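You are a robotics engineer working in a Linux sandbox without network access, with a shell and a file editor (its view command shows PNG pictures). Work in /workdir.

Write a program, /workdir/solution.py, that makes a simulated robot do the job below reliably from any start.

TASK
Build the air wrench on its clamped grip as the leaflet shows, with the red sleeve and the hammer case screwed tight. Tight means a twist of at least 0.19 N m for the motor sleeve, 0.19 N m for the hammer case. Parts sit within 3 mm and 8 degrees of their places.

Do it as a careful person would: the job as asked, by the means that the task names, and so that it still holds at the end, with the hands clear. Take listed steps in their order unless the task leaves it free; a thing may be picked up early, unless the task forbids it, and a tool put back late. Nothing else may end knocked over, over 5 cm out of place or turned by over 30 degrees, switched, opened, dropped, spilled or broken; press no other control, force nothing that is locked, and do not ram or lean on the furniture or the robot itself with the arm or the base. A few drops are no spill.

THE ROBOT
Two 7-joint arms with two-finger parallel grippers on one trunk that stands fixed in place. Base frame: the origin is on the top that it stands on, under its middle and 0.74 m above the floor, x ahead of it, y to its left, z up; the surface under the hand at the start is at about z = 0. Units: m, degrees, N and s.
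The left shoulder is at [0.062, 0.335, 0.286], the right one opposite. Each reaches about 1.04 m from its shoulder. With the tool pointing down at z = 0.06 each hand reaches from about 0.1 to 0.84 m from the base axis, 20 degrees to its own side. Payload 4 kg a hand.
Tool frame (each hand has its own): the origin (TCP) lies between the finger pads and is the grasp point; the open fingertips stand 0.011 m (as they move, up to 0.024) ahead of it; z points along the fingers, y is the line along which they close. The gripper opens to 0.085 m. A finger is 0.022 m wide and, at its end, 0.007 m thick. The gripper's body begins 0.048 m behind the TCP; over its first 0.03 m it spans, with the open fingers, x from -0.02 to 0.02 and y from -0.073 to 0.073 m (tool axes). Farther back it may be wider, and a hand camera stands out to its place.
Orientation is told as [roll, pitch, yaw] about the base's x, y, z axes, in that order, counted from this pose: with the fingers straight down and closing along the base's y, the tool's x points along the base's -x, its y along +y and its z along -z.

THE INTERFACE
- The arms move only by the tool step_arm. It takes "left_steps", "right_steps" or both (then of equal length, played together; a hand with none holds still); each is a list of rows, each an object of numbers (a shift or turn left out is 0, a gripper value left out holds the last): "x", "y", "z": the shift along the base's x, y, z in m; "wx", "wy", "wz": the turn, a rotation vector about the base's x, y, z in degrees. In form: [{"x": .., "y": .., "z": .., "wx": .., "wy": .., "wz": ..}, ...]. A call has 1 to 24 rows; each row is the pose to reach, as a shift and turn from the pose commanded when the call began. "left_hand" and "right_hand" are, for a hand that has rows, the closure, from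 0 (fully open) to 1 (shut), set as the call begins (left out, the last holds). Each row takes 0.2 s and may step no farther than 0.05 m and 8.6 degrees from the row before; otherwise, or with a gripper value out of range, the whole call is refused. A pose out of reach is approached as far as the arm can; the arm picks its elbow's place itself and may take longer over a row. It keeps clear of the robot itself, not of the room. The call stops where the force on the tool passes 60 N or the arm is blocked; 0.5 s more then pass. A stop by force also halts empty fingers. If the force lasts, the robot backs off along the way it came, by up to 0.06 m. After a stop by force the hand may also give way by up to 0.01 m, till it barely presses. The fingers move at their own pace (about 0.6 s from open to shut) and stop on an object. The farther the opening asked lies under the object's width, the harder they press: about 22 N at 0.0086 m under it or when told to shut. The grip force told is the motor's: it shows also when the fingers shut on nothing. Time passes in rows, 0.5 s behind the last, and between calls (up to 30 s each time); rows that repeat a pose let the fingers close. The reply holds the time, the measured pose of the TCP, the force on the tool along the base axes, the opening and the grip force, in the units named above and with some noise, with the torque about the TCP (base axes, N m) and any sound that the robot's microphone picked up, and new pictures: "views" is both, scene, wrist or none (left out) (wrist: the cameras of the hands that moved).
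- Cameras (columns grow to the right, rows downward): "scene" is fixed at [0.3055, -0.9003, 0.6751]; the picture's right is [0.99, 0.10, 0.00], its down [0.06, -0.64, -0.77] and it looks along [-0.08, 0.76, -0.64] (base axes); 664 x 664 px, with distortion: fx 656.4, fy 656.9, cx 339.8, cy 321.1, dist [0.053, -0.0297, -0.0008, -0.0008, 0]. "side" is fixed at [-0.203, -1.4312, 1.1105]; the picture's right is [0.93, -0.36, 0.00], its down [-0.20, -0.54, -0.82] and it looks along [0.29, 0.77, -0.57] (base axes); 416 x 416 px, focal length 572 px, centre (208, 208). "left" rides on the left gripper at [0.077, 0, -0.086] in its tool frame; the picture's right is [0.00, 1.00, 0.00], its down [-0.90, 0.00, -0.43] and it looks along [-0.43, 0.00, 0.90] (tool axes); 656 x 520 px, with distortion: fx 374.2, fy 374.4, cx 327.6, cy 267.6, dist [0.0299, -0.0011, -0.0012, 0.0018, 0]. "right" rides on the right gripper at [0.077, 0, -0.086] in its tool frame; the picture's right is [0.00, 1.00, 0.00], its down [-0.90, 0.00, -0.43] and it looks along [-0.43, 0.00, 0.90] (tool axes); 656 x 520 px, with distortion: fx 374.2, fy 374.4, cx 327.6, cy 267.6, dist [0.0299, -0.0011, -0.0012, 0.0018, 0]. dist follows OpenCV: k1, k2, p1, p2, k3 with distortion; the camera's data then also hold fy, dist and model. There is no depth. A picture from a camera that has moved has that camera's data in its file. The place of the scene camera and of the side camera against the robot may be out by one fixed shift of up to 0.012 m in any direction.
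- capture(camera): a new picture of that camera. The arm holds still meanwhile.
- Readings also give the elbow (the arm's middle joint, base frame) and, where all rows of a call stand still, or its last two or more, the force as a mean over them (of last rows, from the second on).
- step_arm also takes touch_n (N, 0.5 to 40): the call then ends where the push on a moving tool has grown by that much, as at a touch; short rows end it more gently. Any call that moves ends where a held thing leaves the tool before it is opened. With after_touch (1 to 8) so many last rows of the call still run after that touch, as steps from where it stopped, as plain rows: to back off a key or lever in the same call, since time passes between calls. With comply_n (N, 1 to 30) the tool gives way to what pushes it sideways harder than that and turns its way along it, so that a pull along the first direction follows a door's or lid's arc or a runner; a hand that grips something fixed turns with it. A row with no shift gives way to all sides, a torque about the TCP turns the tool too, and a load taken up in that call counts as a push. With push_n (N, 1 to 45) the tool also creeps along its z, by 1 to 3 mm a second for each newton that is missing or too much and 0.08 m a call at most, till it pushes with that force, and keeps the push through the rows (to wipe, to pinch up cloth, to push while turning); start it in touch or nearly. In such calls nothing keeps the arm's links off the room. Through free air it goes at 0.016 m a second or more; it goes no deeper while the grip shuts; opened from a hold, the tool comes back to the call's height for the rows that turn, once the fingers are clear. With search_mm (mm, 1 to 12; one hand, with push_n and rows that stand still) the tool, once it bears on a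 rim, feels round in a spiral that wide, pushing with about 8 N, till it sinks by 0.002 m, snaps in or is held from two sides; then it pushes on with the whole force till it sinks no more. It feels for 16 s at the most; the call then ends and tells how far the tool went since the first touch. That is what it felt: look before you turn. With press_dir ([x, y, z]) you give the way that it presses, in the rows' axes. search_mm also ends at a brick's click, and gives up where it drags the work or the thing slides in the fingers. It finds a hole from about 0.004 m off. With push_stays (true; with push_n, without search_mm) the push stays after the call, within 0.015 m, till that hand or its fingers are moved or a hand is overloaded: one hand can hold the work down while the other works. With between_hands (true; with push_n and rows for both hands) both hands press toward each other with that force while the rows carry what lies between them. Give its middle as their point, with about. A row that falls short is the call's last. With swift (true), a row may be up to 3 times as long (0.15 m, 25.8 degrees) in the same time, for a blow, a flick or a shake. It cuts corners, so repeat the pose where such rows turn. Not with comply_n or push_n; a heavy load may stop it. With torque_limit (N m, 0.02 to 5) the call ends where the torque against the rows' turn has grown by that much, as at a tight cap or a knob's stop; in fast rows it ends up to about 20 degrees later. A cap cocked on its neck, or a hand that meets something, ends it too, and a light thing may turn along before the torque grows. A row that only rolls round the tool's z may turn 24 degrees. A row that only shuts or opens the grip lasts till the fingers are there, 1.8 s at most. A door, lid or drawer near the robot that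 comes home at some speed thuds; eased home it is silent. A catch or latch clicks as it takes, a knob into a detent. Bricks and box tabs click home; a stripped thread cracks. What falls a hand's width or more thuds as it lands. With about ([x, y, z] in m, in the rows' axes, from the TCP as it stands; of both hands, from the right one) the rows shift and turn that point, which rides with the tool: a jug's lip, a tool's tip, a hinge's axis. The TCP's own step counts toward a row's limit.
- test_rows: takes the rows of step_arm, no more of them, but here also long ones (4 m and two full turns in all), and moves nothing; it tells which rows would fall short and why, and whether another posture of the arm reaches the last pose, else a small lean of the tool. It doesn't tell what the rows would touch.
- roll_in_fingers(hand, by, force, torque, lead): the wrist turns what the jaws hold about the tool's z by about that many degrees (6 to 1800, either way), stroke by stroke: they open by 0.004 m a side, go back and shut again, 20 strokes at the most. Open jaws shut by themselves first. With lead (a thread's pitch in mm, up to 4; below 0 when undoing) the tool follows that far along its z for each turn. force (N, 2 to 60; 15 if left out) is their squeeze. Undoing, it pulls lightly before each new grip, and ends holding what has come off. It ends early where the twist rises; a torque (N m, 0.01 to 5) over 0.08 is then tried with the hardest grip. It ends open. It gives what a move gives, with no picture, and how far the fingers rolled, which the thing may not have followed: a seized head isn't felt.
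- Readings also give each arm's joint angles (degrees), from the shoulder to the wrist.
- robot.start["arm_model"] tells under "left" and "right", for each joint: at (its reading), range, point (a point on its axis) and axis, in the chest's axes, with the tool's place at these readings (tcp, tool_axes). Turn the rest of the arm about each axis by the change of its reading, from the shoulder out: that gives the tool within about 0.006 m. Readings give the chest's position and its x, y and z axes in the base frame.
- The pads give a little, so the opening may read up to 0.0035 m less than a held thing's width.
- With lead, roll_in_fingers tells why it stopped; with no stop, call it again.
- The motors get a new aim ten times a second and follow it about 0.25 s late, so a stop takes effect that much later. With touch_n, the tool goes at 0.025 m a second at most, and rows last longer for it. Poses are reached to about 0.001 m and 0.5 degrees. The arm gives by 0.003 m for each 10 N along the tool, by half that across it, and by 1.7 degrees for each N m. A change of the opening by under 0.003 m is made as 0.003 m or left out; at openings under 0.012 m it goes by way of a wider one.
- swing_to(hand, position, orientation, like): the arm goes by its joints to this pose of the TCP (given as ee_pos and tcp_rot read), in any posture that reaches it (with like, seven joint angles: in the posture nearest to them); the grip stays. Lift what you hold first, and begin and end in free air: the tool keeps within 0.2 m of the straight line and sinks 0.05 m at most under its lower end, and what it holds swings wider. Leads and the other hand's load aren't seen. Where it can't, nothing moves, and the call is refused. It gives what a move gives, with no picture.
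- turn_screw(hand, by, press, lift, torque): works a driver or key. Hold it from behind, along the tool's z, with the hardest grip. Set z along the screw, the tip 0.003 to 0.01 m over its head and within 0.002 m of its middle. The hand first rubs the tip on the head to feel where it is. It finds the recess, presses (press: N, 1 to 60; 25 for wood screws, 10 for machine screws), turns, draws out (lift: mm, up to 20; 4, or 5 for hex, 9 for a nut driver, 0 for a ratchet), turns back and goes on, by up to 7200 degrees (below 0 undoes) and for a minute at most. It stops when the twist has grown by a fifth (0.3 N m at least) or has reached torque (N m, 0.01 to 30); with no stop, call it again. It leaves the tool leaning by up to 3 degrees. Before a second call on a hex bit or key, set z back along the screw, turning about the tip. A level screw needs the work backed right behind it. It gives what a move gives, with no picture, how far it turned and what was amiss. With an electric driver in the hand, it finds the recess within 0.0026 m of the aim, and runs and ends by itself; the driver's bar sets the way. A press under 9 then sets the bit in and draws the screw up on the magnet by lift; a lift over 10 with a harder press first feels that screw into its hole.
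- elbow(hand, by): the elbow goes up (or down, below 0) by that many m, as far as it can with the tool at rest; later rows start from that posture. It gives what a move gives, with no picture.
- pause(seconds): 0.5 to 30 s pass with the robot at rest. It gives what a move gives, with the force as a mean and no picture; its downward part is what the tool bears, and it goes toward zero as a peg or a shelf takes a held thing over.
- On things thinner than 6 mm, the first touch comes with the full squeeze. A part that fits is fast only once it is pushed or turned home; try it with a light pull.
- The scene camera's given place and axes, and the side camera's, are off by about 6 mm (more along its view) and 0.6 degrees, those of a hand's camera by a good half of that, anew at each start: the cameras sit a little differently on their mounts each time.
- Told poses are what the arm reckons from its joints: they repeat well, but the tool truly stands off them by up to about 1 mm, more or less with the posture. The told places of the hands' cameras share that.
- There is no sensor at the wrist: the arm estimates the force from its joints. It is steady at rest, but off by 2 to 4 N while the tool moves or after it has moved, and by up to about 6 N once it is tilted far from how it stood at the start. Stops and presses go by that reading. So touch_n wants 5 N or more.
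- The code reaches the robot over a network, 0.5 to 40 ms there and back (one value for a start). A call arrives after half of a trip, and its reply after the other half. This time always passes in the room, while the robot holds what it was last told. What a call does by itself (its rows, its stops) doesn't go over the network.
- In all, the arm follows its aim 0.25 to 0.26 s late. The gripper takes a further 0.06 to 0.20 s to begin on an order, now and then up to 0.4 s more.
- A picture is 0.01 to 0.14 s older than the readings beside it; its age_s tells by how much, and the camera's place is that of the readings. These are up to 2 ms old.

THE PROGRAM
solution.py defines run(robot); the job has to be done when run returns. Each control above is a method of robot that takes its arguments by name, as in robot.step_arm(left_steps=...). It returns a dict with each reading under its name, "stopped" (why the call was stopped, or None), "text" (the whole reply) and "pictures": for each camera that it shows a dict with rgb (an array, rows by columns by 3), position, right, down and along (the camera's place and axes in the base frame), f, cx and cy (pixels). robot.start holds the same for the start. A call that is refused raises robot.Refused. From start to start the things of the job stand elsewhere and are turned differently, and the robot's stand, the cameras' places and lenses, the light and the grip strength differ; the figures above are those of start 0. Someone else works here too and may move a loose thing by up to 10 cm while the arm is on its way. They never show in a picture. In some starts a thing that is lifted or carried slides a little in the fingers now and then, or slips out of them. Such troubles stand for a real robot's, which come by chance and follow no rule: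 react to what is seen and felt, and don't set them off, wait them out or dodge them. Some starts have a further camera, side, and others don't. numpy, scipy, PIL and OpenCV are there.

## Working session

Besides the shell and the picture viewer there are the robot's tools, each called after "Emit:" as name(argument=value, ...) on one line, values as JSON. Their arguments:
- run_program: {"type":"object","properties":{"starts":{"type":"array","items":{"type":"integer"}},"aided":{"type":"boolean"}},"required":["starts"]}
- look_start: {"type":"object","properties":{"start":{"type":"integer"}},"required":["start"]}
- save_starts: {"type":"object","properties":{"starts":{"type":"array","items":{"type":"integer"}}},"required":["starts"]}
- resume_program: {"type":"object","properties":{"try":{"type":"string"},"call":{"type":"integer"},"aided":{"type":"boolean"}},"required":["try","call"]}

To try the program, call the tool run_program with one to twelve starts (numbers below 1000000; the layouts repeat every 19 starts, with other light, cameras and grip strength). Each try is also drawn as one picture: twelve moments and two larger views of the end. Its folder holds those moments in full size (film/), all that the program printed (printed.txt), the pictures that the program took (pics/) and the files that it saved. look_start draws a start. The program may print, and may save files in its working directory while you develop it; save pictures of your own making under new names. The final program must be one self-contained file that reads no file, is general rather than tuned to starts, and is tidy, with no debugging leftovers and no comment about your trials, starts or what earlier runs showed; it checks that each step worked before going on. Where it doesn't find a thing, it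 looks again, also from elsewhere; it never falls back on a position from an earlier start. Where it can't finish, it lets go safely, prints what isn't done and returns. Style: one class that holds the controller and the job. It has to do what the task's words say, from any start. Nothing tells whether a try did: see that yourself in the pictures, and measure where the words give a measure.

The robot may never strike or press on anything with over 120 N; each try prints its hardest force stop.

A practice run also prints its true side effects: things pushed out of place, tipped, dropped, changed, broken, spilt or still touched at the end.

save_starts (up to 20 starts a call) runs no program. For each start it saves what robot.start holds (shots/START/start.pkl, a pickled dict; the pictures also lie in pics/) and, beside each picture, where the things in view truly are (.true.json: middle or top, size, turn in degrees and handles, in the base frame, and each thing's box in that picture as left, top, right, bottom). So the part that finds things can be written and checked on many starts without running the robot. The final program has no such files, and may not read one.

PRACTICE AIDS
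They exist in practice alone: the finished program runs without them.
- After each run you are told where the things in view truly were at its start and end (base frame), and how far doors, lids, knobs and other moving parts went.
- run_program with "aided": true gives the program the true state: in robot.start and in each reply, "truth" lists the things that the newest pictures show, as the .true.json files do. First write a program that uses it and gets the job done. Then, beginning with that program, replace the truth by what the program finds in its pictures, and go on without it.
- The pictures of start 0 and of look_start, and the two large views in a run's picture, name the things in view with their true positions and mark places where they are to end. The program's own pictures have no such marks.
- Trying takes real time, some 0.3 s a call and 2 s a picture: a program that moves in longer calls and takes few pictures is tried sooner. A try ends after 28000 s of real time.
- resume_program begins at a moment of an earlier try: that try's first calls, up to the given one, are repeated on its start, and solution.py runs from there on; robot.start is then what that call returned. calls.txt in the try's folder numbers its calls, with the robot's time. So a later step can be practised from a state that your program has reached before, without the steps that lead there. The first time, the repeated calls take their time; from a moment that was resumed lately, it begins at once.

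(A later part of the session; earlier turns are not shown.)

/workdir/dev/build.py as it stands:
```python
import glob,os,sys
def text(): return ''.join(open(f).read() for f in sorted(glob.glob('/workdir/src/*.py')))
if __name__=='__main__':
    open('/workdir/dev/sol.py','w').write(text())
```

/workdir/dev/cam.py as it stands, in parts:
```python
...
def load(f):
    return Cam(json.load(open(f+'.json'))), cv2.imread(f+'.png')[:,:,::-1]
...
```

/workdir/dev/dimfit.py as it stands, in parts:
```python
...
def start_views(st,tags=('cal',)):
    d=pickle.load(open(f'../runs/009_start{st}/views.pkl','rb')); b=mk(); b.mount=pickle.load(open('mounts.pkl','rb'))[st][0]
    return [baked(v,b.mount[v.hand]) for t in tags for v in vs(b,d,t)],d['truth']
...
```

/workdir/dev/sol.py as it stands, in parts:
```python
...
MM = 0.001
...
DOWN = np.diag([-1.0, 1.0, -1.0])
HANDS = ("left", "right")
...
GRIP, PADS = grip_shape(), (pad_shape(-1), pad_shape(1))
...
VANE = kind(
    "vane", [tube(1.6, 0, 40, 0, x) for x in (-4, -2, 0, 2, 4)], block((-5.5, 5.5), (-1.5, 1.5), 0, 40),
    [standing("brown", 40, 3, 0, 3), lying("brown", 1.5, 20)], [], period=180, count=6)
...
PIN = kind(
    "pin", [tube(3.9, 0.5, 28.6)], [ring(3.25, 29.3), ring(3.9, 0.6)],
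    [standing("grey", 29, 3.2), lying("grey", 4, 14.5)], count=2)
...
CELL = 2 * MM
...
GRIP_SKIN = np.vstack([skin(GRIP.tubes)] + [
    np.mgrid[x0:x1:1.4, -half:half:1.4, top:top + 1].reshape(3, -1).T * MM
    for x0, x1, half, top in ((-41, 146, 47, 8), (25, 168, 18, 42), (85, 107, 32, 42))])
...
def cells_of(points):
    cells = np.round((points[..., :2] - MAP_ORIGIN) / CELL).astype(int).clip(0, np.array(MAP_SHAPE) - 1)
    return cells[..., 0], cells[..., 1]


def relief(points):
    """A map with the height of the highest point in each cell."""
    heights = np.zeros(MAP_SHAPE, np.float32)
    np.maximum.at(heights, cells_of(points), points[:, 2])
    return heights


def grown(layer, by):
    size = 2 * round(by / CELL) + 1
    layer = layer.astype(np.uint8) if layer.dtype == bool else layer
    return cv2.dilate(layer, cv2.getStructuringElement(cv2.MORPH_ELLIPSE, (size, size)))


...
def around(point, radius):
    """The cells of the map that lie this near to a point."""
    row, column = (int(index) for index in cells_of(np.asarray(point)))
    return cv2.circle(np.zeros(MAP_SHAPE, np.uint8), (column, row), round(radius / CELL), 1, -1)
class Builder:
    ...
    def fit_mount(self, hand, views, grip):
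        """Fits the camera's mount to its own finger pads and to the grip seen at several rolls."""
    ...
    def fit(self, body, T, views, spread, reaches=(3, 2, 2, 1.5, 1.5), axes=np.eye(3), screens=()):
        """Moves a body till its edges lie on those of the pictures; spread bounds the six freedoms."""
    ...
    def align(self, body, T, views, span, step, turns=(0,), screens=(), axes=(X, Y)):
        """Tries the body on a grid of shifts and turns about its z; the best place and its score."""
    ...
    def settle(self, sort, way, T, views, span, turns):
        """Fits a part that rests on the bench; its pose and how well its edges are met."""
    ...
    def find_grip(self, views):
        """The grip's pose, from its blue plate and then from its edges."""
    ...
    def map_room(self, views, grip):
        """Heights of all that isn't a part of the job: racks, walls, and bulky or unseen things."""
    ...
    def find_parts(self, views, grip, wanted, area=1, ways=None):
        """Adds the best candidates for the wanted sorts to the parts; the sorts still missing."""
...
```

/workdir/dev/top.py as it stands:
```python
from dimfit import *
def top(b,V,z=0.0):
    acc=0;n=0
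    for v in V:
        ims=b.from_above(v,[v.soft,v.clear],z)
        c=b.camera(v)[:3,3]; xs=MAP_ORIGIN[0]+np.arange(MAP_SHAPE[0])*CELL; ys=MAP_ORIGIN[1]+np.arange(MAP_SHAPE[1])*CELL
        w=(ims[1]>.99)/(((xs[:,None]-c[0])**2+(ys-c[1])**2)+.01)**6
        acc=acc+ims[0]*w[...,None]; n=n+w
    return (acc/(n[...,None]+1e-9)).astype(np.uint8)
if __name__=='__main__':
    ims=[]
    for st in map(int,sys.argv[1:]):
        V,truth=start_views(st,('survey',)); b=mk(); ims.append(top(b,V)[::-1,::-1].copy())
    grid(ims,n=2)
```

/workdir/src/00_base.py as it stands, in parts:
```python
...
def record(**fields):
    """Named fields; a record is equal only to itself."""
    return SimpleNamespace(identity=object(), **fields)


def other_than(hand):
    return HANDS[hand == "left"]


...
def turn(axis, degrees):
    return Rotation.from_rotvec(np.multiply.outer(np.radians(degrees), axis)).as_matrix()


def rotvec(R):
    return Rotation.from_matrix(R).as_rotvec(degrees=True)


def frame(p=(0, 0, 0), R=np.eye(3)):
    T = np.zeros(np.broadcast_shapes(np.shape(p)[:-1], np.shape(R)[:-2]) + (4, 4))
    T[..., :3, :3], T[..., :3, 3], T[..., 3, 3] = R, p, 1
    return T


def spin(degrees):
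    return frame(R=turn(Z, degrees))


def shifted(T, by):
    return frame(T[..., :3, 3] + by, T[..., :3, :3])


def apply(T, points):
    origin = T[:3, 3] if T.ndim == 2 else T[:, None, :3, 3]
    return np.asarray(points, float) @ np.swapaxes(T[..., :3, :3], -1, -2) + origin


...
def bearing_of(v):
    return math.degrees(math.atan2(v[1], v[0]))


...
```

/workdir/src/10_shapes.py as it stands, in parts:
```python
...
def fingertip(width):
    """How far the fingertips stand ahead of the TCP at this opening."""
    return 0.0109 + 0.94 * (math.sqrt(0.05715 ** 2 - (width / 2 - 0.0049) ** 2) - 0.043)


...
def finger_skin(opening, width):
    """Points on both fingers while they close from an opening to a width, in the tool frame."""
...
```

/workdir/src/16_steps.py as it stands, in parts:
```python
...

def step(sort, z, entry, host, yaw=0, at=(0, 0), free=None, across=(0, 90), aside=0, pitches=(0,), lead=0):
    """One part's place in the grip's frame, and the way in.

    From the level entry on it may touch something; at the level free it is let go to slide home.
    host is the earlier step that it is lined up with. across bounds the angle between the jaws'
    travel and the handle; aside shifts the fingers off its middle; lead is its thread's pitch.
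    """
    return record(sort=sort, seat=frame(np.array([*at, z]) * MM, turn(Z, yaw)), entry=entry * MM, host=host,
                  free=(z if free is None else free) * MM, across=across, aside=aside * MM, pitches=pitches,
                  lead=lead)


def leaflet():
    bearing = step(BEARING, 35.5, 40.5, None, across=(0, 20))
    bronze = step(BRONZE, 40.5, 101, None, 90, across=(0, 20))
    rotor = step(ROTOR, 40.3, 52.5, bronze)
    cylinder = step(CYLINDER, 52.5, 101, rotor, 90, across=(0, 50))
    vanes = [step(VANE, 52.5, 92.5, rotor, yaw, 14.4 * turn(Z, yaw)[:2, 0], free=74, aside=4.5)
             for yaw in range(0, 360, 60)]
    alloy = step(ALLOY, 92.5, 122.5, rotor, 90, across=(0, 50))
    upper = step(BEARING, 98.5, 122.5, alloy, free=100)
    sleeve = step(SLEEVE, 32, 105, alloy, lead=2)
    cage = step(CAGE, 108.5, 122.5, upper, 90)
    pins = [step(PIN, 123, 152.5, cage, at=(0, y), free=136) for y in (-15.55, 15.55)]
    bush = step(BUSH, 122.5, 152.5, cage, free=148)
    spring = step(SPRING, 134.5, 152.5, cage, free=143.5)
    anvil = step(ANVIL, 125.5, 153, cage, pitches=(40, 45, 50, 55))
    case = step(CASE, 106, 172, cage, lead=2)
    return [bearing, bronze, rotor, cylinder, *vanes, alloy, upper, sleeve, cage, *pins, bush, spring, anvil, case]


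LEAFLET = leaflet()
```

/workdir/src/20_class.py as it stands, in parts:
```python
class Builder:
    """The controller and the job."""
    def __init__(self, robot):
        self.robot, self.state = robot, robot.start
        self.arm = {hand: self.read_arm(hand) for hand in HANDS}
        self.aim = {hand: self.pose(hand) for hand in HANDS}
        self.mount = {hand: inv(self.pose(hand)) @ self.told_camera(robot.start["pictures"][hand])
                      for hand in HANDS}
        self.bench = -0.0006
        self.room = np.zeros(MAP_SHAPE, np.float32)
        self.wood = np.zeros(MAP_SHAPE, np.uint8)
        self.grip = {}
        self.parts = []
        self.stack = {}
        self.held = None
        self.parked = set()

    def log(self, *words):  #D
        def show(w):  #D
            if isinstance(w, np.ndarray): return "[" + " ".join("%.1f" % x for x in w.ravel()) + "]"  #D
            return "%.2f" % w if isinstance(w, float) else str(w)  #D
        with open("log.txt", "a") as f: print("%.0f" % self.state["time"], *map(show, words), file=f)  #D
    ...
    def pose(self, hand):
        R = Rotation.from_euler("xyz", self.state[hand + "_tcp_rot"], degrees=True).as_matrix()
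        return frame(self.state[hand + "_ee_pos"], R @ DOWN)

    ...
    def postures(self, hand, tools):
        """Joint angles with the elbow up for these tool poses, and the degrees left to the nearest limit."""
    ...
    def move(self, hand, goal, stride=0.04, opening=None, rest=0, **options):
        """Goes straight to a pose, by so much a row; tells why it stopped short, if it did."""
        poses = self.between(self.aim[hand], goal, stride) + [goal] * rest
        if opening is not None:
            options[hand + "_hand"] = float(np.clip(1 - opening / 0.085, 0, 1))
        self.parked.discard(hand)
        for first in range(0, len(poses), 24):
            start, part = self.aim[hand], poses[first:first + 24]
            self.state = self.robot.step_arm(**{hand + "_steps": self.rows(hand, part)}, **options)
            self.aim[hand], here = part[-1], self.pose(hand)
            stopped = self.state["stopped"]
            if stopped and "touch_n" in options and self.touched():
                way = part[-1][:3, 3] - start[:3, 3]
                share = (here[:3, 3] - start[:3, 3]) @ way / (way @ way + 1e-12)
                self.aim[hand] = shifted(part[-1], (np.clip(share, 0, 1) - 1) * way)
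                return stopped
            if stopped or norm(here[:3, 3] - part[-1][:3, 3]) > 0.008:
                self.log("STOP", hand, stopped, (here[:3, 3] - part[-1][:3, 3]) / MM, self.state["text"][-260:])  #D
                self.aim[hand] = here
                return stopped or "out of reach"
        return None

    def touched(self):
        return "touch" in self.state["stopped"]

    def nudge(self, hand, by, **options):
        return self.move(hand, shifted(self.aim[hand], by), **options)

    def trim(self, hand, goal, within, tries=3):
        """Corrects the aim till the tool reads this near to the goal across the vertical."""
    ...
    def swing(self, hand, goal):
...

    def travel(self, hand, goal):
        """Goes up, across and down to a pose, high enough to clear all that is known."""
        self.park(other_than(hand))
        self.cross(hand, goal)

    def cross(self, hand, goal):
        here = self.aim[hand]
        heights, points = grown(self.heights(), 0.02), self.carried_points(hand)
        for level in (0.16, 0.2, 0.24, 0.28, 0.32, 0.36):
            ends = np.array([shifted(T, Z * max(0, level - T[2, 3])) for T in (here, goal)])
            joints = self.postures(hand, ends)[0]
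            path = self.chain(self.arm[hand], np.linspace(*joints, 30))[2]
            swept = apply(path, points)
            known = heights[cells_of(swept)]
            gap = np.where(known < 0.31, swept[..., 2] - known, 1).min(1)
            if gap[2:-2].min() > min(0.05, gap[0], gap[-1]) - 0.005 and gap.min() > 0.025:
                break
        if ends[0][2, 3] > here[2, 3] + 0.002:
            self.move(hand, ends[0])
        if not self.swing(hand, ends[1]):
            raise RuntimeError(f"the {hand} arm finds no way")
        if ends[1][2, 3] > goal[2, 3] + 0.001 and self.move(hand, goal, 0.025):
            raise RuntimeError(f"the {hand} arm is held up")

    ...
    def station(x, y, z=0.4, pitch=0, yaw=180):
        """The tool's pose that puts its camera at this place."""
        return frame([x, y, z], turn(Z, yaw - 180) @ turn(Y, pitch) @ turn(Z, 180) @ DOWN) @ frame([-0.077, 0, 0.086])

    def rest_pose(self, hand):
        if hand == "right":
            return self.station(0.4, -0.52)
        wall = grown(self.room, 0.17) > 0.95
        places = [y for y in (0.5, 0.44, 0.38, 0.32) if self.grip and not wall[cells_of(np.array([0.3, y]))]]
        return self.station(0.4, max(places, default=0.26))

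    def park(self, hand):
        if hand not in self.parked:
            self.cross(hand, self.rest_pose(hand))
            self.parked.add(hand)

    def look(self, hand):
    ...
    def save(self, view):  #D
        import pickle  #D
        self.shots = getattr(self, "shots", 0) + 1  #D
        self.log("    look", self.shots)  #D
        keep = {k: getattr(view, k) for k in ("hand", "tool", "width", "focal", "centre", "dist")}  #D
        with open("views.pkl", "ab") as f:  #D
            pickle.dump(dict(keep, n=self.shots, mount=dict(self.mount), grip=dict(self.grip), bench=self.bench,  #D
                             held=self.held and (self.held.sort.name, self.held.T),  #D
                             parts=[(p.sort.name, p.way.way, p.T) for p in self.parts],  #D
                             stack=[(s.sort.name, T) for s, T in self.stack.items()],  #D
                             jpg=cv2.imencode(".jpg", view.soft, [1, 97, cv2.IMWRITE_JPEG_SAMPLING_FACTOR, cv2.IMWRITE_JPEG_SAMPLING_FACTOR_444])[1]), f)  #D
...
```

```bash
cd /workdir; python3 - <<'E'
s=open('src/20_class.py').read()
s=s.replace("        self.stack = {}\n","        self.steps = leaflet()\n")
s=s.replace('''            if stopped and "touch_n" in options and self.touched():''','''            if stopped and "on the row's line" in self.state["text"]:''')
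s=s.replace('''    def touched(self):
        return "touch" in self.state["stopped"]

''','')
s=s.replace("stack=[(s.sort.name, T) for s, T in self.stack.items()]","stack=[(s.sort.name, s.placed) for s in self.steps if s.placed is not None]")
open('src/20_class.py','w').write(s)
s=open('src/16_steps.py').read()
s=s.replace("lead=lead)","lead=lead, placed=None)").replace("\n\nLEAFLET = leaflet()\n","")
open('src/16_steps.py','w').write(s)
E
cat > src/40_plan.py <<'E'

    # ------------------------------------------------------------- planning

    def stack(self, hand):
        """The grip and what is built on it, as this hand sees their places."""
        grip = self.grip[hand]
        return [(GRIP, grip)] + [(s.sort, grip @ s.placed) for s in self.steps if s.placed is not None]

    def heights(self, without=(), built=True):
        points = [np.zeros((1, 3))] + [apply(p.T, p.sort.skin) for p in self.parts if p not in without]
        if self.grip and built:
            points += [apply(T, GRIP_SKIN if body is GRIP else body.skin) for body, T in self.stack("left")]
        return np.maximum(self.room, relief(np.vstack(points)))

    def obstacles(self, without=(), built=True):
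        """The heights with growing margins around them, and the resting arms."""
        heights = self.heights(without, built)
        maps = {margin: grown(heights, margin * MM) for margin in (0, 2, 5, 10, 18)}
        coarse = cv2.dilate(maps[18], np.ones((41, 41), np.uint8))
        idle = {hand: self.links(hand, self.postures(hand, self.rest_pose(hand)[None])[0])[0] for hand in HANDS}
        return record(maps=maps, coarse=coarse, idle=idle)

    def awkwardness(self, hand, tools, fingers, obstacles, rise=0.12):
        """How little room each pose leaves, coming from straight above; infinite where it can't be done."""
        tilt = np.degrees(np.arccos(np.clip(-tools[:, 2, 2], -1, 1)))
        cost = np.where((tilt < 57) & (abs(tools[:, 2, 1]) < 0.1), tilt / 15 - 0.8 * tools[:, 2, 0], np.inf)
        for height in (rise, 0):
            live = np.isfinite(cost)
            if not live.any():
                return cost
            joints, spare = self.postures(hand, shifted(tools[live], Z * height))
            links = self.links(hand, joints)
            apart = norm(links[:, :, None] - obstacles.idle[other_than(hand)], axis=3).min((1, 2))
            low = (links[:, :10, 2] - 0.05 < obstacles.coarse[cells_of(links[:, :10])]).any(1)
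            cost[live] += np.where((spare < 4) | (apart < 0.16) | low, np.inf,
                                   np.maximum(0, 25 - spare) / 25 + abs(joints[:, 6]) / 600)
        for points, penalties in ((fingers, {2: np.inf, 5: 1.5, 10: 0.4}), (HAND_SKIN, {10: np.inf, 18: 0.7})):
            live = np.flatnonzero(np.isfinite(cost))
            placed = apply(tools[live], points)
            cells = cells_of(placed)
            for margin, penalty in penalties.items():
                under = obstacles.maps[margin][cells]
                floor = np.where((under > 0) | (points is HAND_SKIN), under + 0.6 * margin * MM, -1)
                cost[live[(placed[..., 2] < floor).any(1)]] += penalty
        return cost

    def tools_for(self, sort, T, R, aside):
        """Tool poses, turned by R in the part's frame, that take it with the fingertips clear of the bench."""
        tip = fingertip(sort.width)
        tools = T @ frame([aside, 0, sort.level], R)
        corner = np.clip(tools[:, 2, 0] / 0.7, -1, 1) * 0.006
        tools = tools @ frame(np.c_[corner, 0 * corner, 0 * corner + sort.depth - tip])
        lowest = tools[:, 2, 3] + tip * tools[:, 2, 2] - 0.011 * abs(tools[:, 2, 0])
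        return shifted(tools, np.outer(np.maximum(0, self.bench + 0.0015 - lowest), Z))

    def picks(self, part, obstacles, pitches, aside=0):
        """The ways to take a part, the easiest first. Pitch is the angle of the tool to its axis."""
        sort, found = part.sort, []
        poses = [part.T] + [part.T @ spin(180)] * bool(aside)
        if sort.reversible and part.way.way == "side":
            poses.append(part.T @ frame([0, 0, sort.height], turn(Y, 180)))
        angles = np.array([(azimuth, side * pitch) for azimuth in range(0, 360, 180 if sort is VANE else 10)
                           for pitch in pitches for side in ((1, -1) if pitch else (1,))])
        R = turn(Z, angles[:, 0]) @ turn(Y, angles[:, 1]) @ DOWN
        for T in poses:
            tools = self.tools_for(sort, T, R, aside)
            for hand in HANDS:
                openings = np.clip(sort.width + np.array([0.013, 0.006]), 0.013, 0.085)
                costs = np.array([self.awkwardness(hand, tools, finger_skin(opening, sort.width), obstacles)
                                  for opening in openings]) + [[0], [0.8]]
                found += [record(hand=hand, held=inv(tools[k]) @ T, offset=inv(part.T) @ tools[k], angles=angles[k],
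                                 opening=openings[costs[:, k].argmin()], cost=costs[:, k].min(), target=None)
                          for k in np.flatnonzero(np.isfinite(costs.min(0)))]
        return sorted(found, key=lambda pick: pick.cost)

    def best_seat(self, hand, step, held, obstacles):
        """Of the turns in which a held part may go in, the easiest: its cost and the seat in the grip's frame."""
        sort = step.sort
        seats = step.seat @ spin(np.arange(0, 360, 360 if step.aside else sort.period or 10))
        local = shifted(seats, Z * (step.free - step.seat[2, 3])) @ inv(held)
        cost = self.awkwardness(hand, self.grip[hand] @ local, finger_skin(sort.width + 0.008, sort.width), obstacles)
        across = np.degrees(np.arccos(np.clip(abs(local[:, 0, 1]), 0, 1)))
        cost += np.where(across > step.across + 3, np.inf, across / 30 * (step.across < 90))
        return cost.min(), seats[cost.argmin()]

    def direct_pick(self, part, step, scene):
        """The easiest pick from which the part can go straight in, if there is one."""
        seats, best = {}, record(cost=np.inf)
        for pick in self.picks(part, scene.bench, step.pitches, step.aside):
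            if pick.cost < best.cost:
                key = pick.hand, pick.angles[0] % (360 if step.aside else step.sort.period or 10), pick.angles[1]
                if key not in seats:
                    seats[key] = self.best_seat(pick.hand, step, pick.held, scene.grip)[0]
                pick.cost += seats[key]
                best = min(best, pick, key=lambda option: option.cost)
        return best if np.isfinite(best.cost) else None

    def free_places(self, hand, sort, held, way, obstacles):
        """Poses in which a held part can be set down on the open bench, the easiest first."""
        room = cv2.distanceTransform((obstacles.maps[0] == 0).astype(np.uint8), cv2.DIST_L2, 3) * CELL
        spots = np.mgrid[0.12:0.56:0.02, -0.46:0.47:0.02].reshape(2, -1).T
        reach = norm(spots - self.arm[hand].shoulder[:2], axis=1)
        merit = (np.minimum(room[cells_of(spots)] - sort.radius, 0.085) * 30 - 6 * np.maximum(abs(reach - 0.42), 0.08)
                 - 2 * norm(spots - self.grip[hand][:2, 3], axis=1))
        merit[room[cells_of(spots)] < max(sort.radius, 0.6 * sort.height) + 0.012] = -np.inf
        poses, merits = [], []
        rolls = spin(np.arange(0, 360, 10 if way.way == "side" else 360))
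        rolled = way.T @ rolls
        rolled = rolled[abs((rolled @ inv(held))[:, 2, 1]) < 0.08]
        while len(merits) < 8 and np.isfinite(merit.max()) and len(rolled):
            spot = spots[merit.argmax()]
            poses.append(np.vstack([frame([*spot, self.bench]) @ spin(yaw) @ rolled for yaw in range(0, 360, 20)]))
            merits.append(np.full(len(poses[-1]), merit.max()))
            merit[norm(spots - spot, axis=1) < 0.07] = -np.inf
        if not poses:
            return []
        poses = np.vstack(poses)
        fingers = finger_skin(min(0.085, sort.width + 0.012), sort.width)
        cost = self.awkwardness(hand, poses @ inv(held), fingers, obstacles) - np.concatenate(merits)
        return [poses[k] for k in np.argsort(cost) if np.isfinite(cost[k])]

    def plan(self, part, step, scene, regrasps):
        """A pick after which the part goes in with so many stops on the bench; its target is the first stop."""
        if not regrasps:
            return self.direct_pick(part, step, scene)
        sort = part.sort
        ways = {way.way: way for way in sort.rests}
        way = ways.get("up" if regrasps == 1 else "side", sort.rests[0])
        pitches = {"up": (0, 15, 30, 45), "side": (40, 45, 50, 60, 75, 90, 105), "down": (130, 135)}[part.way.way]
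        if way.way == "up":
            pitches = [pitch for pitch in pitches if pitch <= 50]
        tried = set()
        for pick in self.picks(part, scene.bench, pitches) if pitches else []:
            if len(tried) < 5 and (pick.hand, pick.angles[1]) not in tried:
                tried.add((pick.hand, pick.angles[1]))
                for T in self.free_places(pick.hand, sort, pick.held, way, scene.bench)[:48:4]:
                    pick.target = record(sort=sort, way=way, T=T)
                    if step is None or self.plan(pick.target, step, scene, regrasps - 1):
                        return pick
        return None

    def best_plan(self, part, step, without=()):
        scene = record(bench=self.obstacles([part, *without]), grip=self.obstacles([part, *without], built=False))
        return next(filter(None, (self.plan(part, step, scene, regrasps) for regrasps in range(3))), None)
E
cat > src/50_job.py <<'E'

    # ---------------------------------------------------------- the survey

    def survey(self):
        """Pictures of the whole bench, by one hand after the other."""
        views = []
        for hand in sorted(HANDS, key=lambda hand: abs(self.aim[hand][1, 3])):
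            self.park(hand)
        for hand, (outer, inner) in (("left", (0.26, 0.03)), ("right", (-0.42, -0.2))):
            for x, y, pitch in ((0.49, outer, -17), (0.49, inner, -17), (0.33, inner, 0), (0.33, outer, 0)):
                self.travel(hand, self.station(x, y, pitch=pitch))
                views.append(self.look(hand))
        return views

    def calibrate(self, hand, grip):
        """Looks at the grip from three rolls of the hand, to fit both its place and the camera's mount."""
        outward = bearing_of(grip[:3, 3] - self.arm[hand].shoulder) + 180
        views = []
        for roll in (-110, 0, 110):
            goal = frame(grip[:3, 3] + [0, 0, 0.135], turn(Z, outward + roll) @ DOWN)
            if views:
                self.swing(hand, goal)
            else:
                self.travel(hand, goal)
            views.append(self.look(hand))
        self.grip[hand], residual = self.fit_mount(hand, views, grip)
        self.log("calibrated", hand, self.grip[hand][:3, 3] / MM, rotvec(self.grip[hand][:3, :3]), residual)  #D
        if residual > 1.0:
            raise RuntimeError(f"the {hand} camera can't make out the grip")
        self.grip[hand] = frame(self.grip[hand][:3, 3]) @ spin(bearing_of(self.grip[hand][:3, 0]))

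    def wanted(self):
        """The sorts that are still to be built in and whose place isn't known."""
        sorts = [step.sort for step in self.steps if step.placed is None]
        for part in self.parts + [self.held] * bool(self.held):
            if part.sort in sorts:
                sorts.remove(part.sort)
        return sorts

    def take_stock(self, views):
        self.parts = []
        self.map_room(views, self.grip["left"])
        self.find_parts(views, self.grip["left"], self.wanted())
        self.map_room(views, self.grip["left"])
        self.log("stock", [sort.name for sort in self.wanted()])  #D

    def get_ready(self):
        views = self.survey()
        grip = self.find_grip(views)
        if grip is None:
            raise RuntimeError("the grip is not to be seen")
        self.grip = {hand: grip for hand in HANDS}
        self.take_stock(views)
        for hand in ("right", "left"):
            self.calibrate(hand, grip)
        self.take_stock(views)

    # -------------------------------------------------------------- picking

    def refresh(self, hand, part):
        """Looks at a part again; whether it still is where it was. If it was moved, it is sought nearby."""
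        view = self.look(hand)
        turns = (0, -5, 5) if part.sort.period or part.way.way == "side" else (0,)
        T, score = self.settle(part.sort, part.way, part.T, [view], 0.004, turns)
        self.log("  seen", part.sort.name, score, (T[:3, 3] - part.T[:3, 3]) / MM, rotvec(T[:3, :3] @ part.T[:3, :3].T))  #D
        if score > 0.2:
            part.T = T
            return True
        self.parts.remove(part)
        self.find_parts([view], self.grip[hand], [part.sort], around(part.T[:3, 3], 0.16))
        self.log("  MOVED", [(p.sort.name, p.score, p.T[:3, 3].round(3).tolist()) for p in self.parts[-1:]])  #D
        return False

    def take(self, part, pick):
        """Closes in on a part, grips and lifts it; whether it is in the hand."""
        hand, sort = pick.hand, part.sort
        tool = part.T @ pick.offset
        self.travel(hand, shifted(tool, Z * 0.11), max(pick.opening, 0.05))
        if not self.refresh(hand, part):
            return False
        tips = apply(tool, finger_skin(pick.opening, sort.width))[:, 2].min()
        above = apply(part.T, sort.skin)[:, 2].max() - tips + 0.004
        self.move(hand, shifted(part.T @ pick.offset, Z * (above + 0.02)), 0.025, pick.opening)
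        if not self.refresh(hand, part):
            return False
        tool = part.T @ pick.offset
        self.move(hand, shifted(tool, Z * above), 0.01)
        self.trim(hand, tool, 0.0006)
        if self.nudge(hand, -Z * above, stride=0.005, touch_n=10):
            self.log("  BUMP", self.state["text"][-200:])  #D
            self.nudge(hand, Z * 0.06)
            return False
        self.log("  at", (self.pose(hand)[:3, 3] - tool[:3, 3]) / MM)  #D
        self.nudge(hand, 0, opening=0)
        slack = inv(self.pose(hand)) @ tool
        T = frame(slack[:3, 3] * [1, 0, 1], turn(Y, rotvec(slack[:3, :3])[1])) @ pick.held
        self.log("  shut", self.width(hand) / MM, slack[:3, 3] / MM, np.array(self.state[hand + "_ft_force"]))  #D
        self.parts.remove(part)
        self.held = record(hand=hand, sort=sort, T=T)
        self.nudge(hand, Z * 0.03, stride=0.01)
        return self.holding()

    def holding(self):
        """Whether the fingers still are as wide as the part; if not, it is given up as lost."""
        hand, sort = self.held.hand, self.held.sort
        if -min(0.005, 0.75 * sort.width) < self.width(hand) - sort.width < 0.002:
            return True
        self.log("  LOST", sort.name, self.width(hand) / MM)  #D
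        self.held = None
        return False

    def let_go(self):
        hand, width = self.held.hand, self.held.sort.width
        self.nudge(hand, 0, opening=max(0.013, width + 0.008))
        self.held = None

    def look_at_held(self):
        """Measures how the part sits in the fingers; the view."""
        hand, sort = self.held.hand, self.held.sort
        view = self.look(hand)
        T = view.tool @ self.held.T
        before = self.align(sort, T, [view], 0, 1)[1]  #D
        T, match = self.fit(sort, T, [view], [0.0004, 0.0002, 0.0004, 0.1, 0.7, 1 if sort.period else 0],
                            axes=view.tool[:3, :3])
        T = inv(view.tool) @ T
        self.log("  held", before, match, (T[:3, 3] - self.held.T[:3, 3]) / MM, rotvec(T[:3, :3] @ self.held.T[:3, :3].T), self.width(hand) / MM)  #D
        return view

    def set_down(self, target):
        hand = self.held.hand
        tool = target.T @ inv(self.held.T)
        self.travel(hand, shifted(tool, Z * 0.04))
        if not self.holding():
            return
        self.look_at_held()
        self.move(hand, shifted(tool, Z * 0.006), 0.01)
        stopped = self.nudge(hand, -Z * 0.009, stride=0.0015, touch_n=7)
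        self.log("  down", stopped, (self.pose(hand)[:3, 3] - tool[:3, 3]) / MM, np.array(self.state[hand + "_ft_force"]))  #D
        self.let_go()
        self.nudge(hand, Z * 0.06, stride=0.015)
        self.parts.append(target)

    def fetch(self, step):
        """Gets a part for this step into a hand, in a way in which it can go in."""
        for _ in range(10):
            if not any(part.sort is step.sort for part in self.parts):
                self.take_stock(self.survey())
            options = [(part, self.best_plan(part, step)) for part in self.parts if part.sort is step.sort]
            options = [(part, pick) for part, pick in options if pick]
            if not options:
                raise RuntimeError(f"the {step.sort.name} can't be found or reached")
            part, pick = min(options, key=lambda option: (bool(option[1].target), option[1].cost))
            self.log("PICK", part.sort.name, part.way.way, part.T[:3, 3] / MM, pick.hand, pick.angles, pick.cost, pick.opening / MM, pick.target and pick.target.T[:3, 3] / MM)  #D
            if self.take(part, pick):
                if not pick.target:
                    return
                self.set_down(pick.target)
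        raise RuntimeError(f"the {step.sort.name} can't be picked up")

    # ------------------------------------------------------------- building

    def sight(self, hand, view, host):
        """Measures where the part that the next one goes into stands; the shift from where it was taken to be."""
        body, T = (host.sort, self.grip[hand] @ host.placed) if host else (GRIP, self.grip[hand])
        screens = [pair for pair in self.stack(hand) if not np.allclose(pair[1], T)]
        if self.held:
            screens.append((self.held.sort, view.tool @ self.held.T))
        found, match = self.fit(body, T, [view], [0.001, 0.001, 0, 0, 0, 2 if host and body.period else 0],
                                screens=screens)
        self.log("  sight", match, (found[:3, 3] - T[:3, 3]) / MM, rotvec(found[:3, :3] @ T[:3, :3].T))  #D
        return found @ inv(T) if match > 0.25 else np.eye(4)

    def insert(self, step):
        hand, sort = self.held.hand, step.sort
        seat = self.grip[hand] @ self.best_seat(hand, step, self.held.T, self.obstacles(built=False))[1]

        def tool_at(level):
            return shifted(seat, Z * (level - step.seat[2, 3])) @ inv(self.held.T)

        def level():
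            return (inv(self.grip[hand]) @ self.pose(hand) @ self.held.T)[2, 3]

        self.travel(hand, tool_at(step.entry + 0.03))
        if not self.holding():
            return False
        shift = self.sight(hand, self.look_at_held(), step.host)
        seat = shift @ seat if sort in (VANE, PIN) else shifted(seat, apply(shift, seat[:3, 3]) - seat[:3, 3])
        self.move(hand, tool_at(step.entry + 0.004), 0.008)
        self.trim(hand, tool_at(step.entry), 0.0003)
        self.look(hand)  #D
        depth = level() - step.free + (0.004 if step.free == step.seat[2, 3] else 0)
        stopped = self.nudge(hand, -Z * depth, stride=0.003, touch_n=8)
        self.log("  in", bool(stopped), level() / MM, "want", step.free / MM, (self.pose(hand)[:2, 3] - tool_at(0)[:2, 3]) / MM, np.array(self.state[hand + "_ft_force"]))  #D
        self.look(hand)  #D
        if level() > step.free + 0.003 and not step.lead:
            stopped = self.nudge(hand, 0, rest=2, push_n=10, search_mm=2, press_dir=[0, 0, -1])
            self.log("  search", level() / MM, (self.pose(hand)[:2, 3] - tool_at(0)[:2, 3]) / MM, self.state["text"][-300:])  #D
            self.look(hand)  #D
            if level() > step.free + 0.003:
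                raise RuntimeError("stuck")
        if step.lead:
            for _ in range(3):
                self.state = self.robot.roll_in_fingers(hand=hand, by=1800, force=15, torque=0.3, lead=step.lead)
                self.aim[hand] = self.pose(hand)
                self.log("  screw", level() / MM, self.state["stopped"], self.state["text"][-400:])  #D
                if self.state["stopped"]:
                    break
        self.let_go()
        self.nudge(hand, Z * 0.06, stride=0.015)
        step.placed = inv(self.grip[hand]) @ seat
        self.nudge(hand, Z * 0.03, opening=0.085)
        self.sight(hand, self.look(hand), step)
        return True

    def build(self):
        self.get_ready()
        for step in self.steps:
            for _ in range(4):
                self.fetch(step)
                if self.insert(step):
                    break
        for hand in HANDS:
            self.park(hand)


def run(robot):
    builder = Builder(robot)
    try:
        builder.build()
    except RuntimeError as why:
        builder.log("FAILED", why)  #D
        print("Not done:", why)
E
python3 - <<'E'
s=open('/workdir/src/20_class.py').read()
s=s.replace('''    def travel(self, hand, goal):
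        """Goes up, across and down to a pose, high enough to clear all that is known."""
        self.park(other_than(hand))
        self.cross(hand, goal)

    def cross(self, hand, goal):
''','''    def travel(self, hand, goal, opening=None):
        self.park(other_than(hand))
        self.cross(hand, goal, opening)

    def cross(self, hand, goal, opening=None):
        """Goes up, across and down to a pose, high enough to clear all that is known."""
''').replace('''        if ends[1][2, 3] > goal[2, 3] + 0.001 and self.move(hand, goal, 0.025):''','''        if (ends[1][2, 3] > goal[2, 3] + 0.001 or opening) and self.move(hand, goal, 0.025, opening):''')
open('/workdir/src/20_class.py','w').write(s)
s=open('/workdir/src/16_steps.py').read()
s=s.replace("across=(0, 90)","across=90").replace("across=(0, 20)","across=20").replace("across=(0, 50)","across=50")
open('/workdir/src/16_steps.py','w').write(s)
E
python3 dev/build.py; cd dev; cat > plantest.py <<'E'
from dettest import *
class FakeRobot:
    def __init__(s,st): s.start=pickle.load(open(f'../shots/{st}/start.pkl','rb'))
def setup(st):
    V,truth=start_views(st,('survey',)); b=Builder(FakeRobot(st)); b.mount={h:N0.copy() for h in HANDS}; b.log=lambda *a:None
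    g=b.find_grip(V); b.grip={h:g for h in HANDS}; b.take_stock(V); return b
if __name__=='__main__':
  for st in map(int,sys.argv[1:]):
    b=setup(st); o=''; t0=time.time()
    for s in b.steps:
        opts=[(p,b.best_plan(p,s)) for p in b.parts if p.sort is s.sort]; ok=[x for x in opts if x[1]]
        if not ok: o+=' | %s NONE %s'%(s.sort.name[:4],opts[0][0].T[:2,3]); p=opts[0][0]
        else:
            p,k=min(ok,key=lambda x:(bool(x[1].target),x[1].cost)); o+=' | %s %s%d %.1f%s'%(s.sort.name[:4],k.hand[0],k.angles[1],k.cost,'>'+k.target.way.way if k.target else '')
        b.parts.remove(p); s.placed=s.seat
    print(st,'%.0fs'%(time.time()-t0),o)
E
python3 plantest.py 0 1 2 3 4 5 > t0.txt & python3 plantest.py 6 7 8 9 10 11 > t.txt; wait; cat t0.txt t.txt
```

```text
0 37s  | bear l0 0.1 | bron r15 0.9>up | roto r0 0.0 | cyli r0 0.2 | vane l0 0.3 | vane l0 0.3 | vane l0 0.1 | vane r0 0.2 | vane r0 0.6 | vane l0 0.2 | allo l-15 1.2>up | bear l0 1.2 | slee l0 0.7 | cage l15 0.8>up | pin l0 0.0 | pin l15 0.9>up | bush l0 0.0 | spri l0 2.0 | anvi l-50 8.1 | case r-50 4.0>up
1 37s  | bear l0 0.1 | bron l0 0.3 | roto l0 0.1 | cyli r0 0.3 | vane r0 0.6 | vane r0 0.2 | vane l0 0.2 | vane r0 0.7 | vane l0 0.6 | vane l0 0.1 | allo l0 0.9 | bear r0 0.4 | slee r90 0.1>side | cage r0 0.2 | pin r0 0.0 | pin r30 1.6>up | bush r0 0.0 | spri l0 0.4 | anvi r-105 0.7>side | case NONE [ 0.21 -0.32]
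2 34s  | bear r0 0.1 | bron l0 0.4>up | roto r0 0.0 | cyli r15 0.8>up | vane l0 0.3 | vane l0 0.5 | vane l0 0.4 | vane l0 0.7 | vane r0 0.2 | vane l0 0.1 | allo l0 0.9 | bear r15 1.1>up | slee l-90 0.0>side | cage l0 0.1 | pin r0 0.0 | pin l0 0.0 | bush r0 0.0 | spri r0 0.2 | anvi NONE [ 0.51 -0.27] | case r-50 4.4>up
3 36s  | bear r0 0.1 | bron l0 1.2 | roto l0 0.0 | cyli l0 0.1 | vane l0 0.6 | vane l0 0.5 | vane l0 0.5 | vane l0 0.3 | vane l0 0.7 | vane l0 0.2 | allo l0 0.1 | bear r0 0.8 | slee l-50 2.6>up | cage r0 0.1 | pin r0 0.0 | pin r0 0.6 | bush r0 0.8 | spri r0 1.1 | anvi NONE [ 0.16 -0.23] | case r50 3.5>up
4 36s  | bear l0 0.1 | bron r0 0.5 | roto r0 0.7 | cyli r0 0.3 | vane r0 0.3 | vane r0 0.6 | vane l0 0.6 | vane l0 0.6 | vane r0 0.6 | vane l0 0.2 | allo r30 2.2>up | bear l0 0.1 | slee r50 3.5>up | cage l0 1.0 | pin l0 0.3 | pin l-15 1.7>up | bush r0 0.4 | spri l0 2.7 | anvi l-90 0.4>side | case r-90 0.5>side
5 36s  | bear l0 0.0 | bron l0 0.5 | roto l0 0.0 | cyli r0 0.3 | vane r0 0.4 | vane r0 0.2 | vane r0 0.8 | vane r0 0.6 | vane r0 0.2 | vane l-15 1.2>up | allo r0 1.3 | bear r30 1.9>up | slee l-50 3.0>up | cage r0 0.1 | pin l0 1.1 | pin r-30 2.8>up | bush l0 0.0 | spri NONE [ 0.15 -0.04] | anvi l-75 1.3>side | case l-50 3.8>up
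6 37s  | bear l0 0.1 | bron l0 2.8 | roto r0 0.0 | cyli l0 0.2 | vane r0 0.2 | vane r0 0.2 | vane l0 0.1 | vane l0 0.3 | vane r0 0.6 | vane l0 0.2 | allo r15 0.8>up | bear l0 0.0 | slee l90 0.2>side | cage r0 1.0 | pin r0 0.0 | pin NONE [ 0.45 -0.12] | bush r0 0.1 | spri r-30 3.4>up | anvi NONE [ 0.59 -0.4 ] | case r-105 0.9>side
7 37s  | bear l0 0.1 | bron r0 2.2 | roto r0 0.4 | cyli r0 0.2 | vane l0 0.3 | vane l0 0.3 | vane l0 0.5 | vane l0 0.8 | vane l0 0.4 | vane l0 0.2 | allo r-15 1.6>up | bear l0 2.1 | slee l-50 5.7>up | cage r0 0.2 | pin l0 0.1 | pin NONE [0.21 0.02] | bush r0 0.0 | spri r0 0.1 | anvi r-55 9.5 | case l-90 0.3>side
8 34s  | bear l0 0.1 | bron r0 0.4 | roto r0 0.0 | cyli r0 1.5 | vane r0 0.3 | vane l0 0.5 | vane l0 0.5 | vane r0 0.3 | vane r0 0.6 | vane l0 0.2 | allo r0 0.4 | bear l-15 1.2>up | slee r50 3.9>up | cage l0 0.0 | pin r0 0.3 | pin l0 0.7 | bush l0 0.3 | spri r0 0.0 | anvi l-105 1.0>side | case r50 3.5>up
9 36s  | bear l0 0.1 | bron r-15 1.8>up | roto l-15 1.4>up | cyli r0 0.2 | vane l0 0.3 | vane l0 0.3 | vane l0 0.5 | vane l0 0.6 | vane l0 0.7 | vane l0 0.2 | allo r0 0.4 | bear NONE [0.43 0.05] | slee l90 0.3>side | cage r0 1.0 | pin r0 0.0 | pin r0 0.4 | bush NONE [0.2  0.04] | spri r0 0.1 | anvi r-55 8.5 | case r50 4.1>up
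10 157s  | bear l0 0.6 | bron NONE [0.45 0.4 ] | roto l0 0.0 | cyli l0 0.3 | vane l0 0.7 | vane l0 0.5 | vane l0 0.3 | vane l0 0.7 | vane r0 0.2 | vane l0 0.1 | allo r-15 1.4>up | bear r15 0.9>up | slee r105 1.2>side | cage l0 0.1 | pin l0 0.0 | pin l15 0.8>up | bush l0 0.0 | spri r0 0.0 | anvi l105 0.5>side | case l-50 2.7>up
11 32s  | bear r0 0.5 | bron r0 0.4 | roto l0 0.0 | cyli r-15 1.4>up | vane l0 0.3 | vane r0 0.2 | vane l0 0.1 | vane l0 0.6 | vane l0 0.7 | vane l0 0.2 | allo l0 0.9 | bear r0 0.4 | slee l-50 3.6>up | cage r0 0.3 | pin l0 0.0 | pin l-15 1.2>up | bush NONE [0.35 0.1 ] | spri l0 0.0 | anvi r-105 0.7>side | case r-50 3.3>up
```

```bash
cd /workdir; cat > dev/build.py <<'E'
import glob,re,sys
def text(): return ''.join(open(f).read() for f in sorted(glob.glob('/workdir/src/*.py')))
t=text()
open('/workdir/dev/sol.py','w').write(t)
if 'final' in sys.argv:
    t=''.join(l for l in t.splitlines(True) if not l.rstrip().endswith('#D'))
    open('/workdir/solution.py','w').write(t)
elif 'run' in sys.argv:
    open('/workdir/solution.py','w').write(t)
E
python3 dev/build.py run
```

```text
(no output)
```

Emit:
run_program(starts=[8,0,1])

```text
start 8: the program ran to its end; ended at 555 s after 340 calls; force stops 0; side effects: aw sleeve is still touched; picture: runs/010_start8/film.png
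truly, at the start (base frame, m): sealed bearing middle [0.302, 0.36, 0.005], turned -139.0 degrees; sealed bearing middle [0.276, 0.085, 0.005], turned 19.0 degrees; bronze end plate middle [0.182, 0.116, 0.006], turned -10.0 degrees; vane rotor middle [0.555, -0.385, 0.041], turned -146.0 degrees; motor cylinder middle [0.088, 0.087, 0.02], turned -36.0 degrees; vane middle [0.34, 0.316, 0.023], turned 9.0 degrees; vane middle [0.346, 0.281, 0.023], turned 9.0 degrees; vane middle [0.351, 0.247, 0.023], turned 9.0 degrees; vane middle [0.357, 0.212, 0.023], turned 9.0 degrees; vane middle [0.362, 0.177, 0.023], turned 9.0 degrees; vane middle [0.368, 0.143, 0.023], turned 9.0 degrees; alloy end plate middle [0.231, 0.276, 0.006], turned -5.0 degrees; hammer cage middle [0.438, -0.021, 0.022], turned -60.0 degrees; cam bush middle [0.47, -0.099, 0.006], turned 169.0 degrees; hammer pin middle [0.347, -0.348, 0.015], turned -98.0 degrees; hammer pin middle [0.316, -0.092, 0.015], turned 73.0 degrees
truly, at the end (base frame, m): sealed bearing middle [0.252, -0.025, 0.105], turned 170.0 degrees; sealed bearing middle [0.253, -0.025, 0.043], turned -12.0 degrees; bronze end plate middle [0.252, -0.025, 0.048], turned 99.0 degrees; vane rotor middle [0.253, -0.025, 0.082], turned -79.0 degrees; motor cylinder middle [0.252, -0.025, 0.074], turned -81.0 degrees; vane middle [0.243, -0.014, 0.074], turned -48.0 degrees; vane middle [0.266, -0.023, 0.074], turned 10.0 degrees; alloy end plate middle [0.253, -0.025, 0.1], turned 99.0 degrees; hammer cage middle [0.438, -0.021, 0.022], turned -60.0 degrees; cam bush middle [0.47, -0.099, 0.006], turned 169.0 degrees; hammer pin middle [0.347, -0.348, 0.015], turned -98.0 degrees; hammer pin middle [0.316, -0.092, 0.015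], turned 73.0 degrees; cam spring middle [0.37, -0.291, 0.009], turned -175.0 degrees; drive anvil middle [0.258, -0.275, 0.012], turned 105.0 degrees; motor sleeve middle [0.119, -0.082, 0.27], turned 166.0 degrees; hammer case middle [0.291, -0.185, 0.028], turned -68.0 degrees
Not done: the right arm finds no way

start 0: the program ran to its end; ended at 987 s after 647 calls; force stops 0; side effects: none; picture: runs/010_start0/film.png
truly, at the start (base frame, m): sealed bearing middle [0.203, -0.114, 0.005], turned 110.0 degrees; sealed bearing middle [0.382, -0.182, 0.005], turned -67.0 degrees; bronze end plate middle [0.497, 0.121, 0.006], turned -7.0 degrees; vane rotor middle [0.408, -0.006, 0.041], turned -143.0 degrees; motor cylinder middle [0.24, 0.125, 0.02], turned 80.0 degrees; vane middle [0.39, 0.216, 0.023], turned 9.0 degrees; vane middle [0.396, 0.181, 0.023], turned 9.0 degrees; vane middle [0.401, 0.147, 0.023], turned 9.0 degrees; vane middle [0.407, 0.112, 0.023], turned 9.0 degrees; vane middle [0.412, 0.077, 0.023], turned 9.0 degrees; vane middle [0.418, 0.043, 0.023], turned 9.0 degrees; alloy end plate middle [0.285, 0.262, 0.006], turned -58.0 degrees; hammer cage middle [0.188, -0.281, 0.022], turned 112.0 degrees; cam bush middle [0.342, -0.23, 0.006], turned -24.0 degrees; hammer pin middle [0.422, -0.166, 0.015], turned -155.0 degrees; hammer pin middle [0.218, -0.381, 0.015], turned 102.0 degrees
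truly, at the end (base frame, m): sealed bearing middle [0.303, -0.125, 0.043], turned 99.0 degrees; sealed bearing middle [0.303, -0.125, 0.105], turned -54.0 degrees; bronze end plate middle [0.303, -0.125, 0.048], turned -81.0 degrees; vane rotor middle [0.303, -0.125, 0.082], turned -141.0 degrees; alloy end plate middle [0.303, -0.125, 0.1], turned -81.0 degrees; hammer cage middle [0.303, -0.125, 0.132], turned 98.0 degrees; cam spring middle [0.302, -0.124, 0.145], turned 88.0 degrees; drive anvil middle [0.431, -0.287, 0.013], turned 27.0 degrees; motor sleeve middle [0.302, -0.125, 0.075], turned -55.0 degrees; hammer case middle [0.421, -0.483, 0.028], turned 30.0 degrees; green cell middle [0.401, -0.601, 0.025], turned -81.0 degrees; green cell middle [0.454, -0.593, 0.025], turned -81.0 degrees; green cell middle [0.408, -0.643, 0.025], turned -81.0 degrees; green cell middle [0.461, -0.634, 0.025], turned -81.0 degrees; green cell middle [0.414, -0.684, 0.025], turned -81.0 degrees; green cell middle [0.468, -0.676, 0.025], turned -81.0 degrees
Not done: the anvil can't be found or reached

start 1: the program ran to its end; ended at 528 s after 341 calls; force stops 0; side effects: aw sleeve is still touched; picture: runs/010_start1/film.png
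truly, at the start (base frame, m): sealed bearing middle [0.459, 0.147, 0.005], turned -13.0 degrees; sealed bearing middle [0.51, 0.296, 0.005], turned -111.0 degrees; bronze end plate middle [0.207, 0.066, 0.006], turned 155.0 degrees; vane rotor middle [0.36, -0.027, 0.041], turned -53.0 degrees; motor cylinder middle [0.187, 0.183, 0.02], turned 48.0 degrees; vane middle [0.39, 0.216, 0.023], turned 9.0 degrees; vane middle [0.396, 0.181, 0.023], turned 9.0 degrees; vane middle [0.401, 0.147, 0.023], turned 9.0 degrees; vane middle [0.407, 0.112, 0.023], turned 9.0 degrees; vane middle [0.412, 0.077, 0.023], turned 9.0 degrees; vane middle [0.418, 0.043, 0.023], turned 9.0 degrees; alloy end plate middle [0.242, -0.215, 0.006], turned 165.0 degrees; hammer cage middle [0.406, -0.191, 0.022], turned -167.0 degrees; cam bush middle [0.163, -0.03, 0.006], turned 139.0 degrees; hammer pin middle [0.381, -0.451, 0.015], turned -50.0 degrees; hammer pin middle [0.648, -0.424, 0.015], turned -129.0 degrees
truly, at the end (base frame, m): sealed bearing middle [0.302, -0.125, 0.105], turned -134.0 degrees; sealed bearing middle [0.302, -0.124, 0.043], turned 168.0 degrees; bronze end plate middle [0.303, -0.125, 0.048], turned 99.0 degrees; vane rotor middle [0.302, -0.125, 0.082], turned -82.0 degrees; motor cylinder middle [0.303, -0.125, 0.074], turned 99.0 degrees; alloy end plate middle [0.302, -0.124, 0.1], turned 99.0 degrees; hammer cage middle [0.406, -0.191, 0.022], turned -167.0 degrees; cam bush middle [0.163, -0.03, 0.006], turned 139.0 degrees; hammer pin middle [0.381, -0.451, 0.015], turned -50.0 degrees; hammer pin middle [0.648, -0.424, 0.015], turned -129.0 degrees; cam spring middle [0.494, -0.056, 0.009], turned -13.0 degrees; drive anvil middle [0.336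, -0.306, 0.012], turned -87.0 degrees; motor sleeve middle [0.281, 0.041, 0.19], turned -30.0 degrees; hammer case middle [0.18, -0.343, 0.028], turned -145.0 degrees; green cell middle [0.401, -0.601, 0.025], turned -81.0 degrees; green cell middle [0.408, -0.643, 0.025], turned -81.0 degrees
Not done: the left arm finds no way
```

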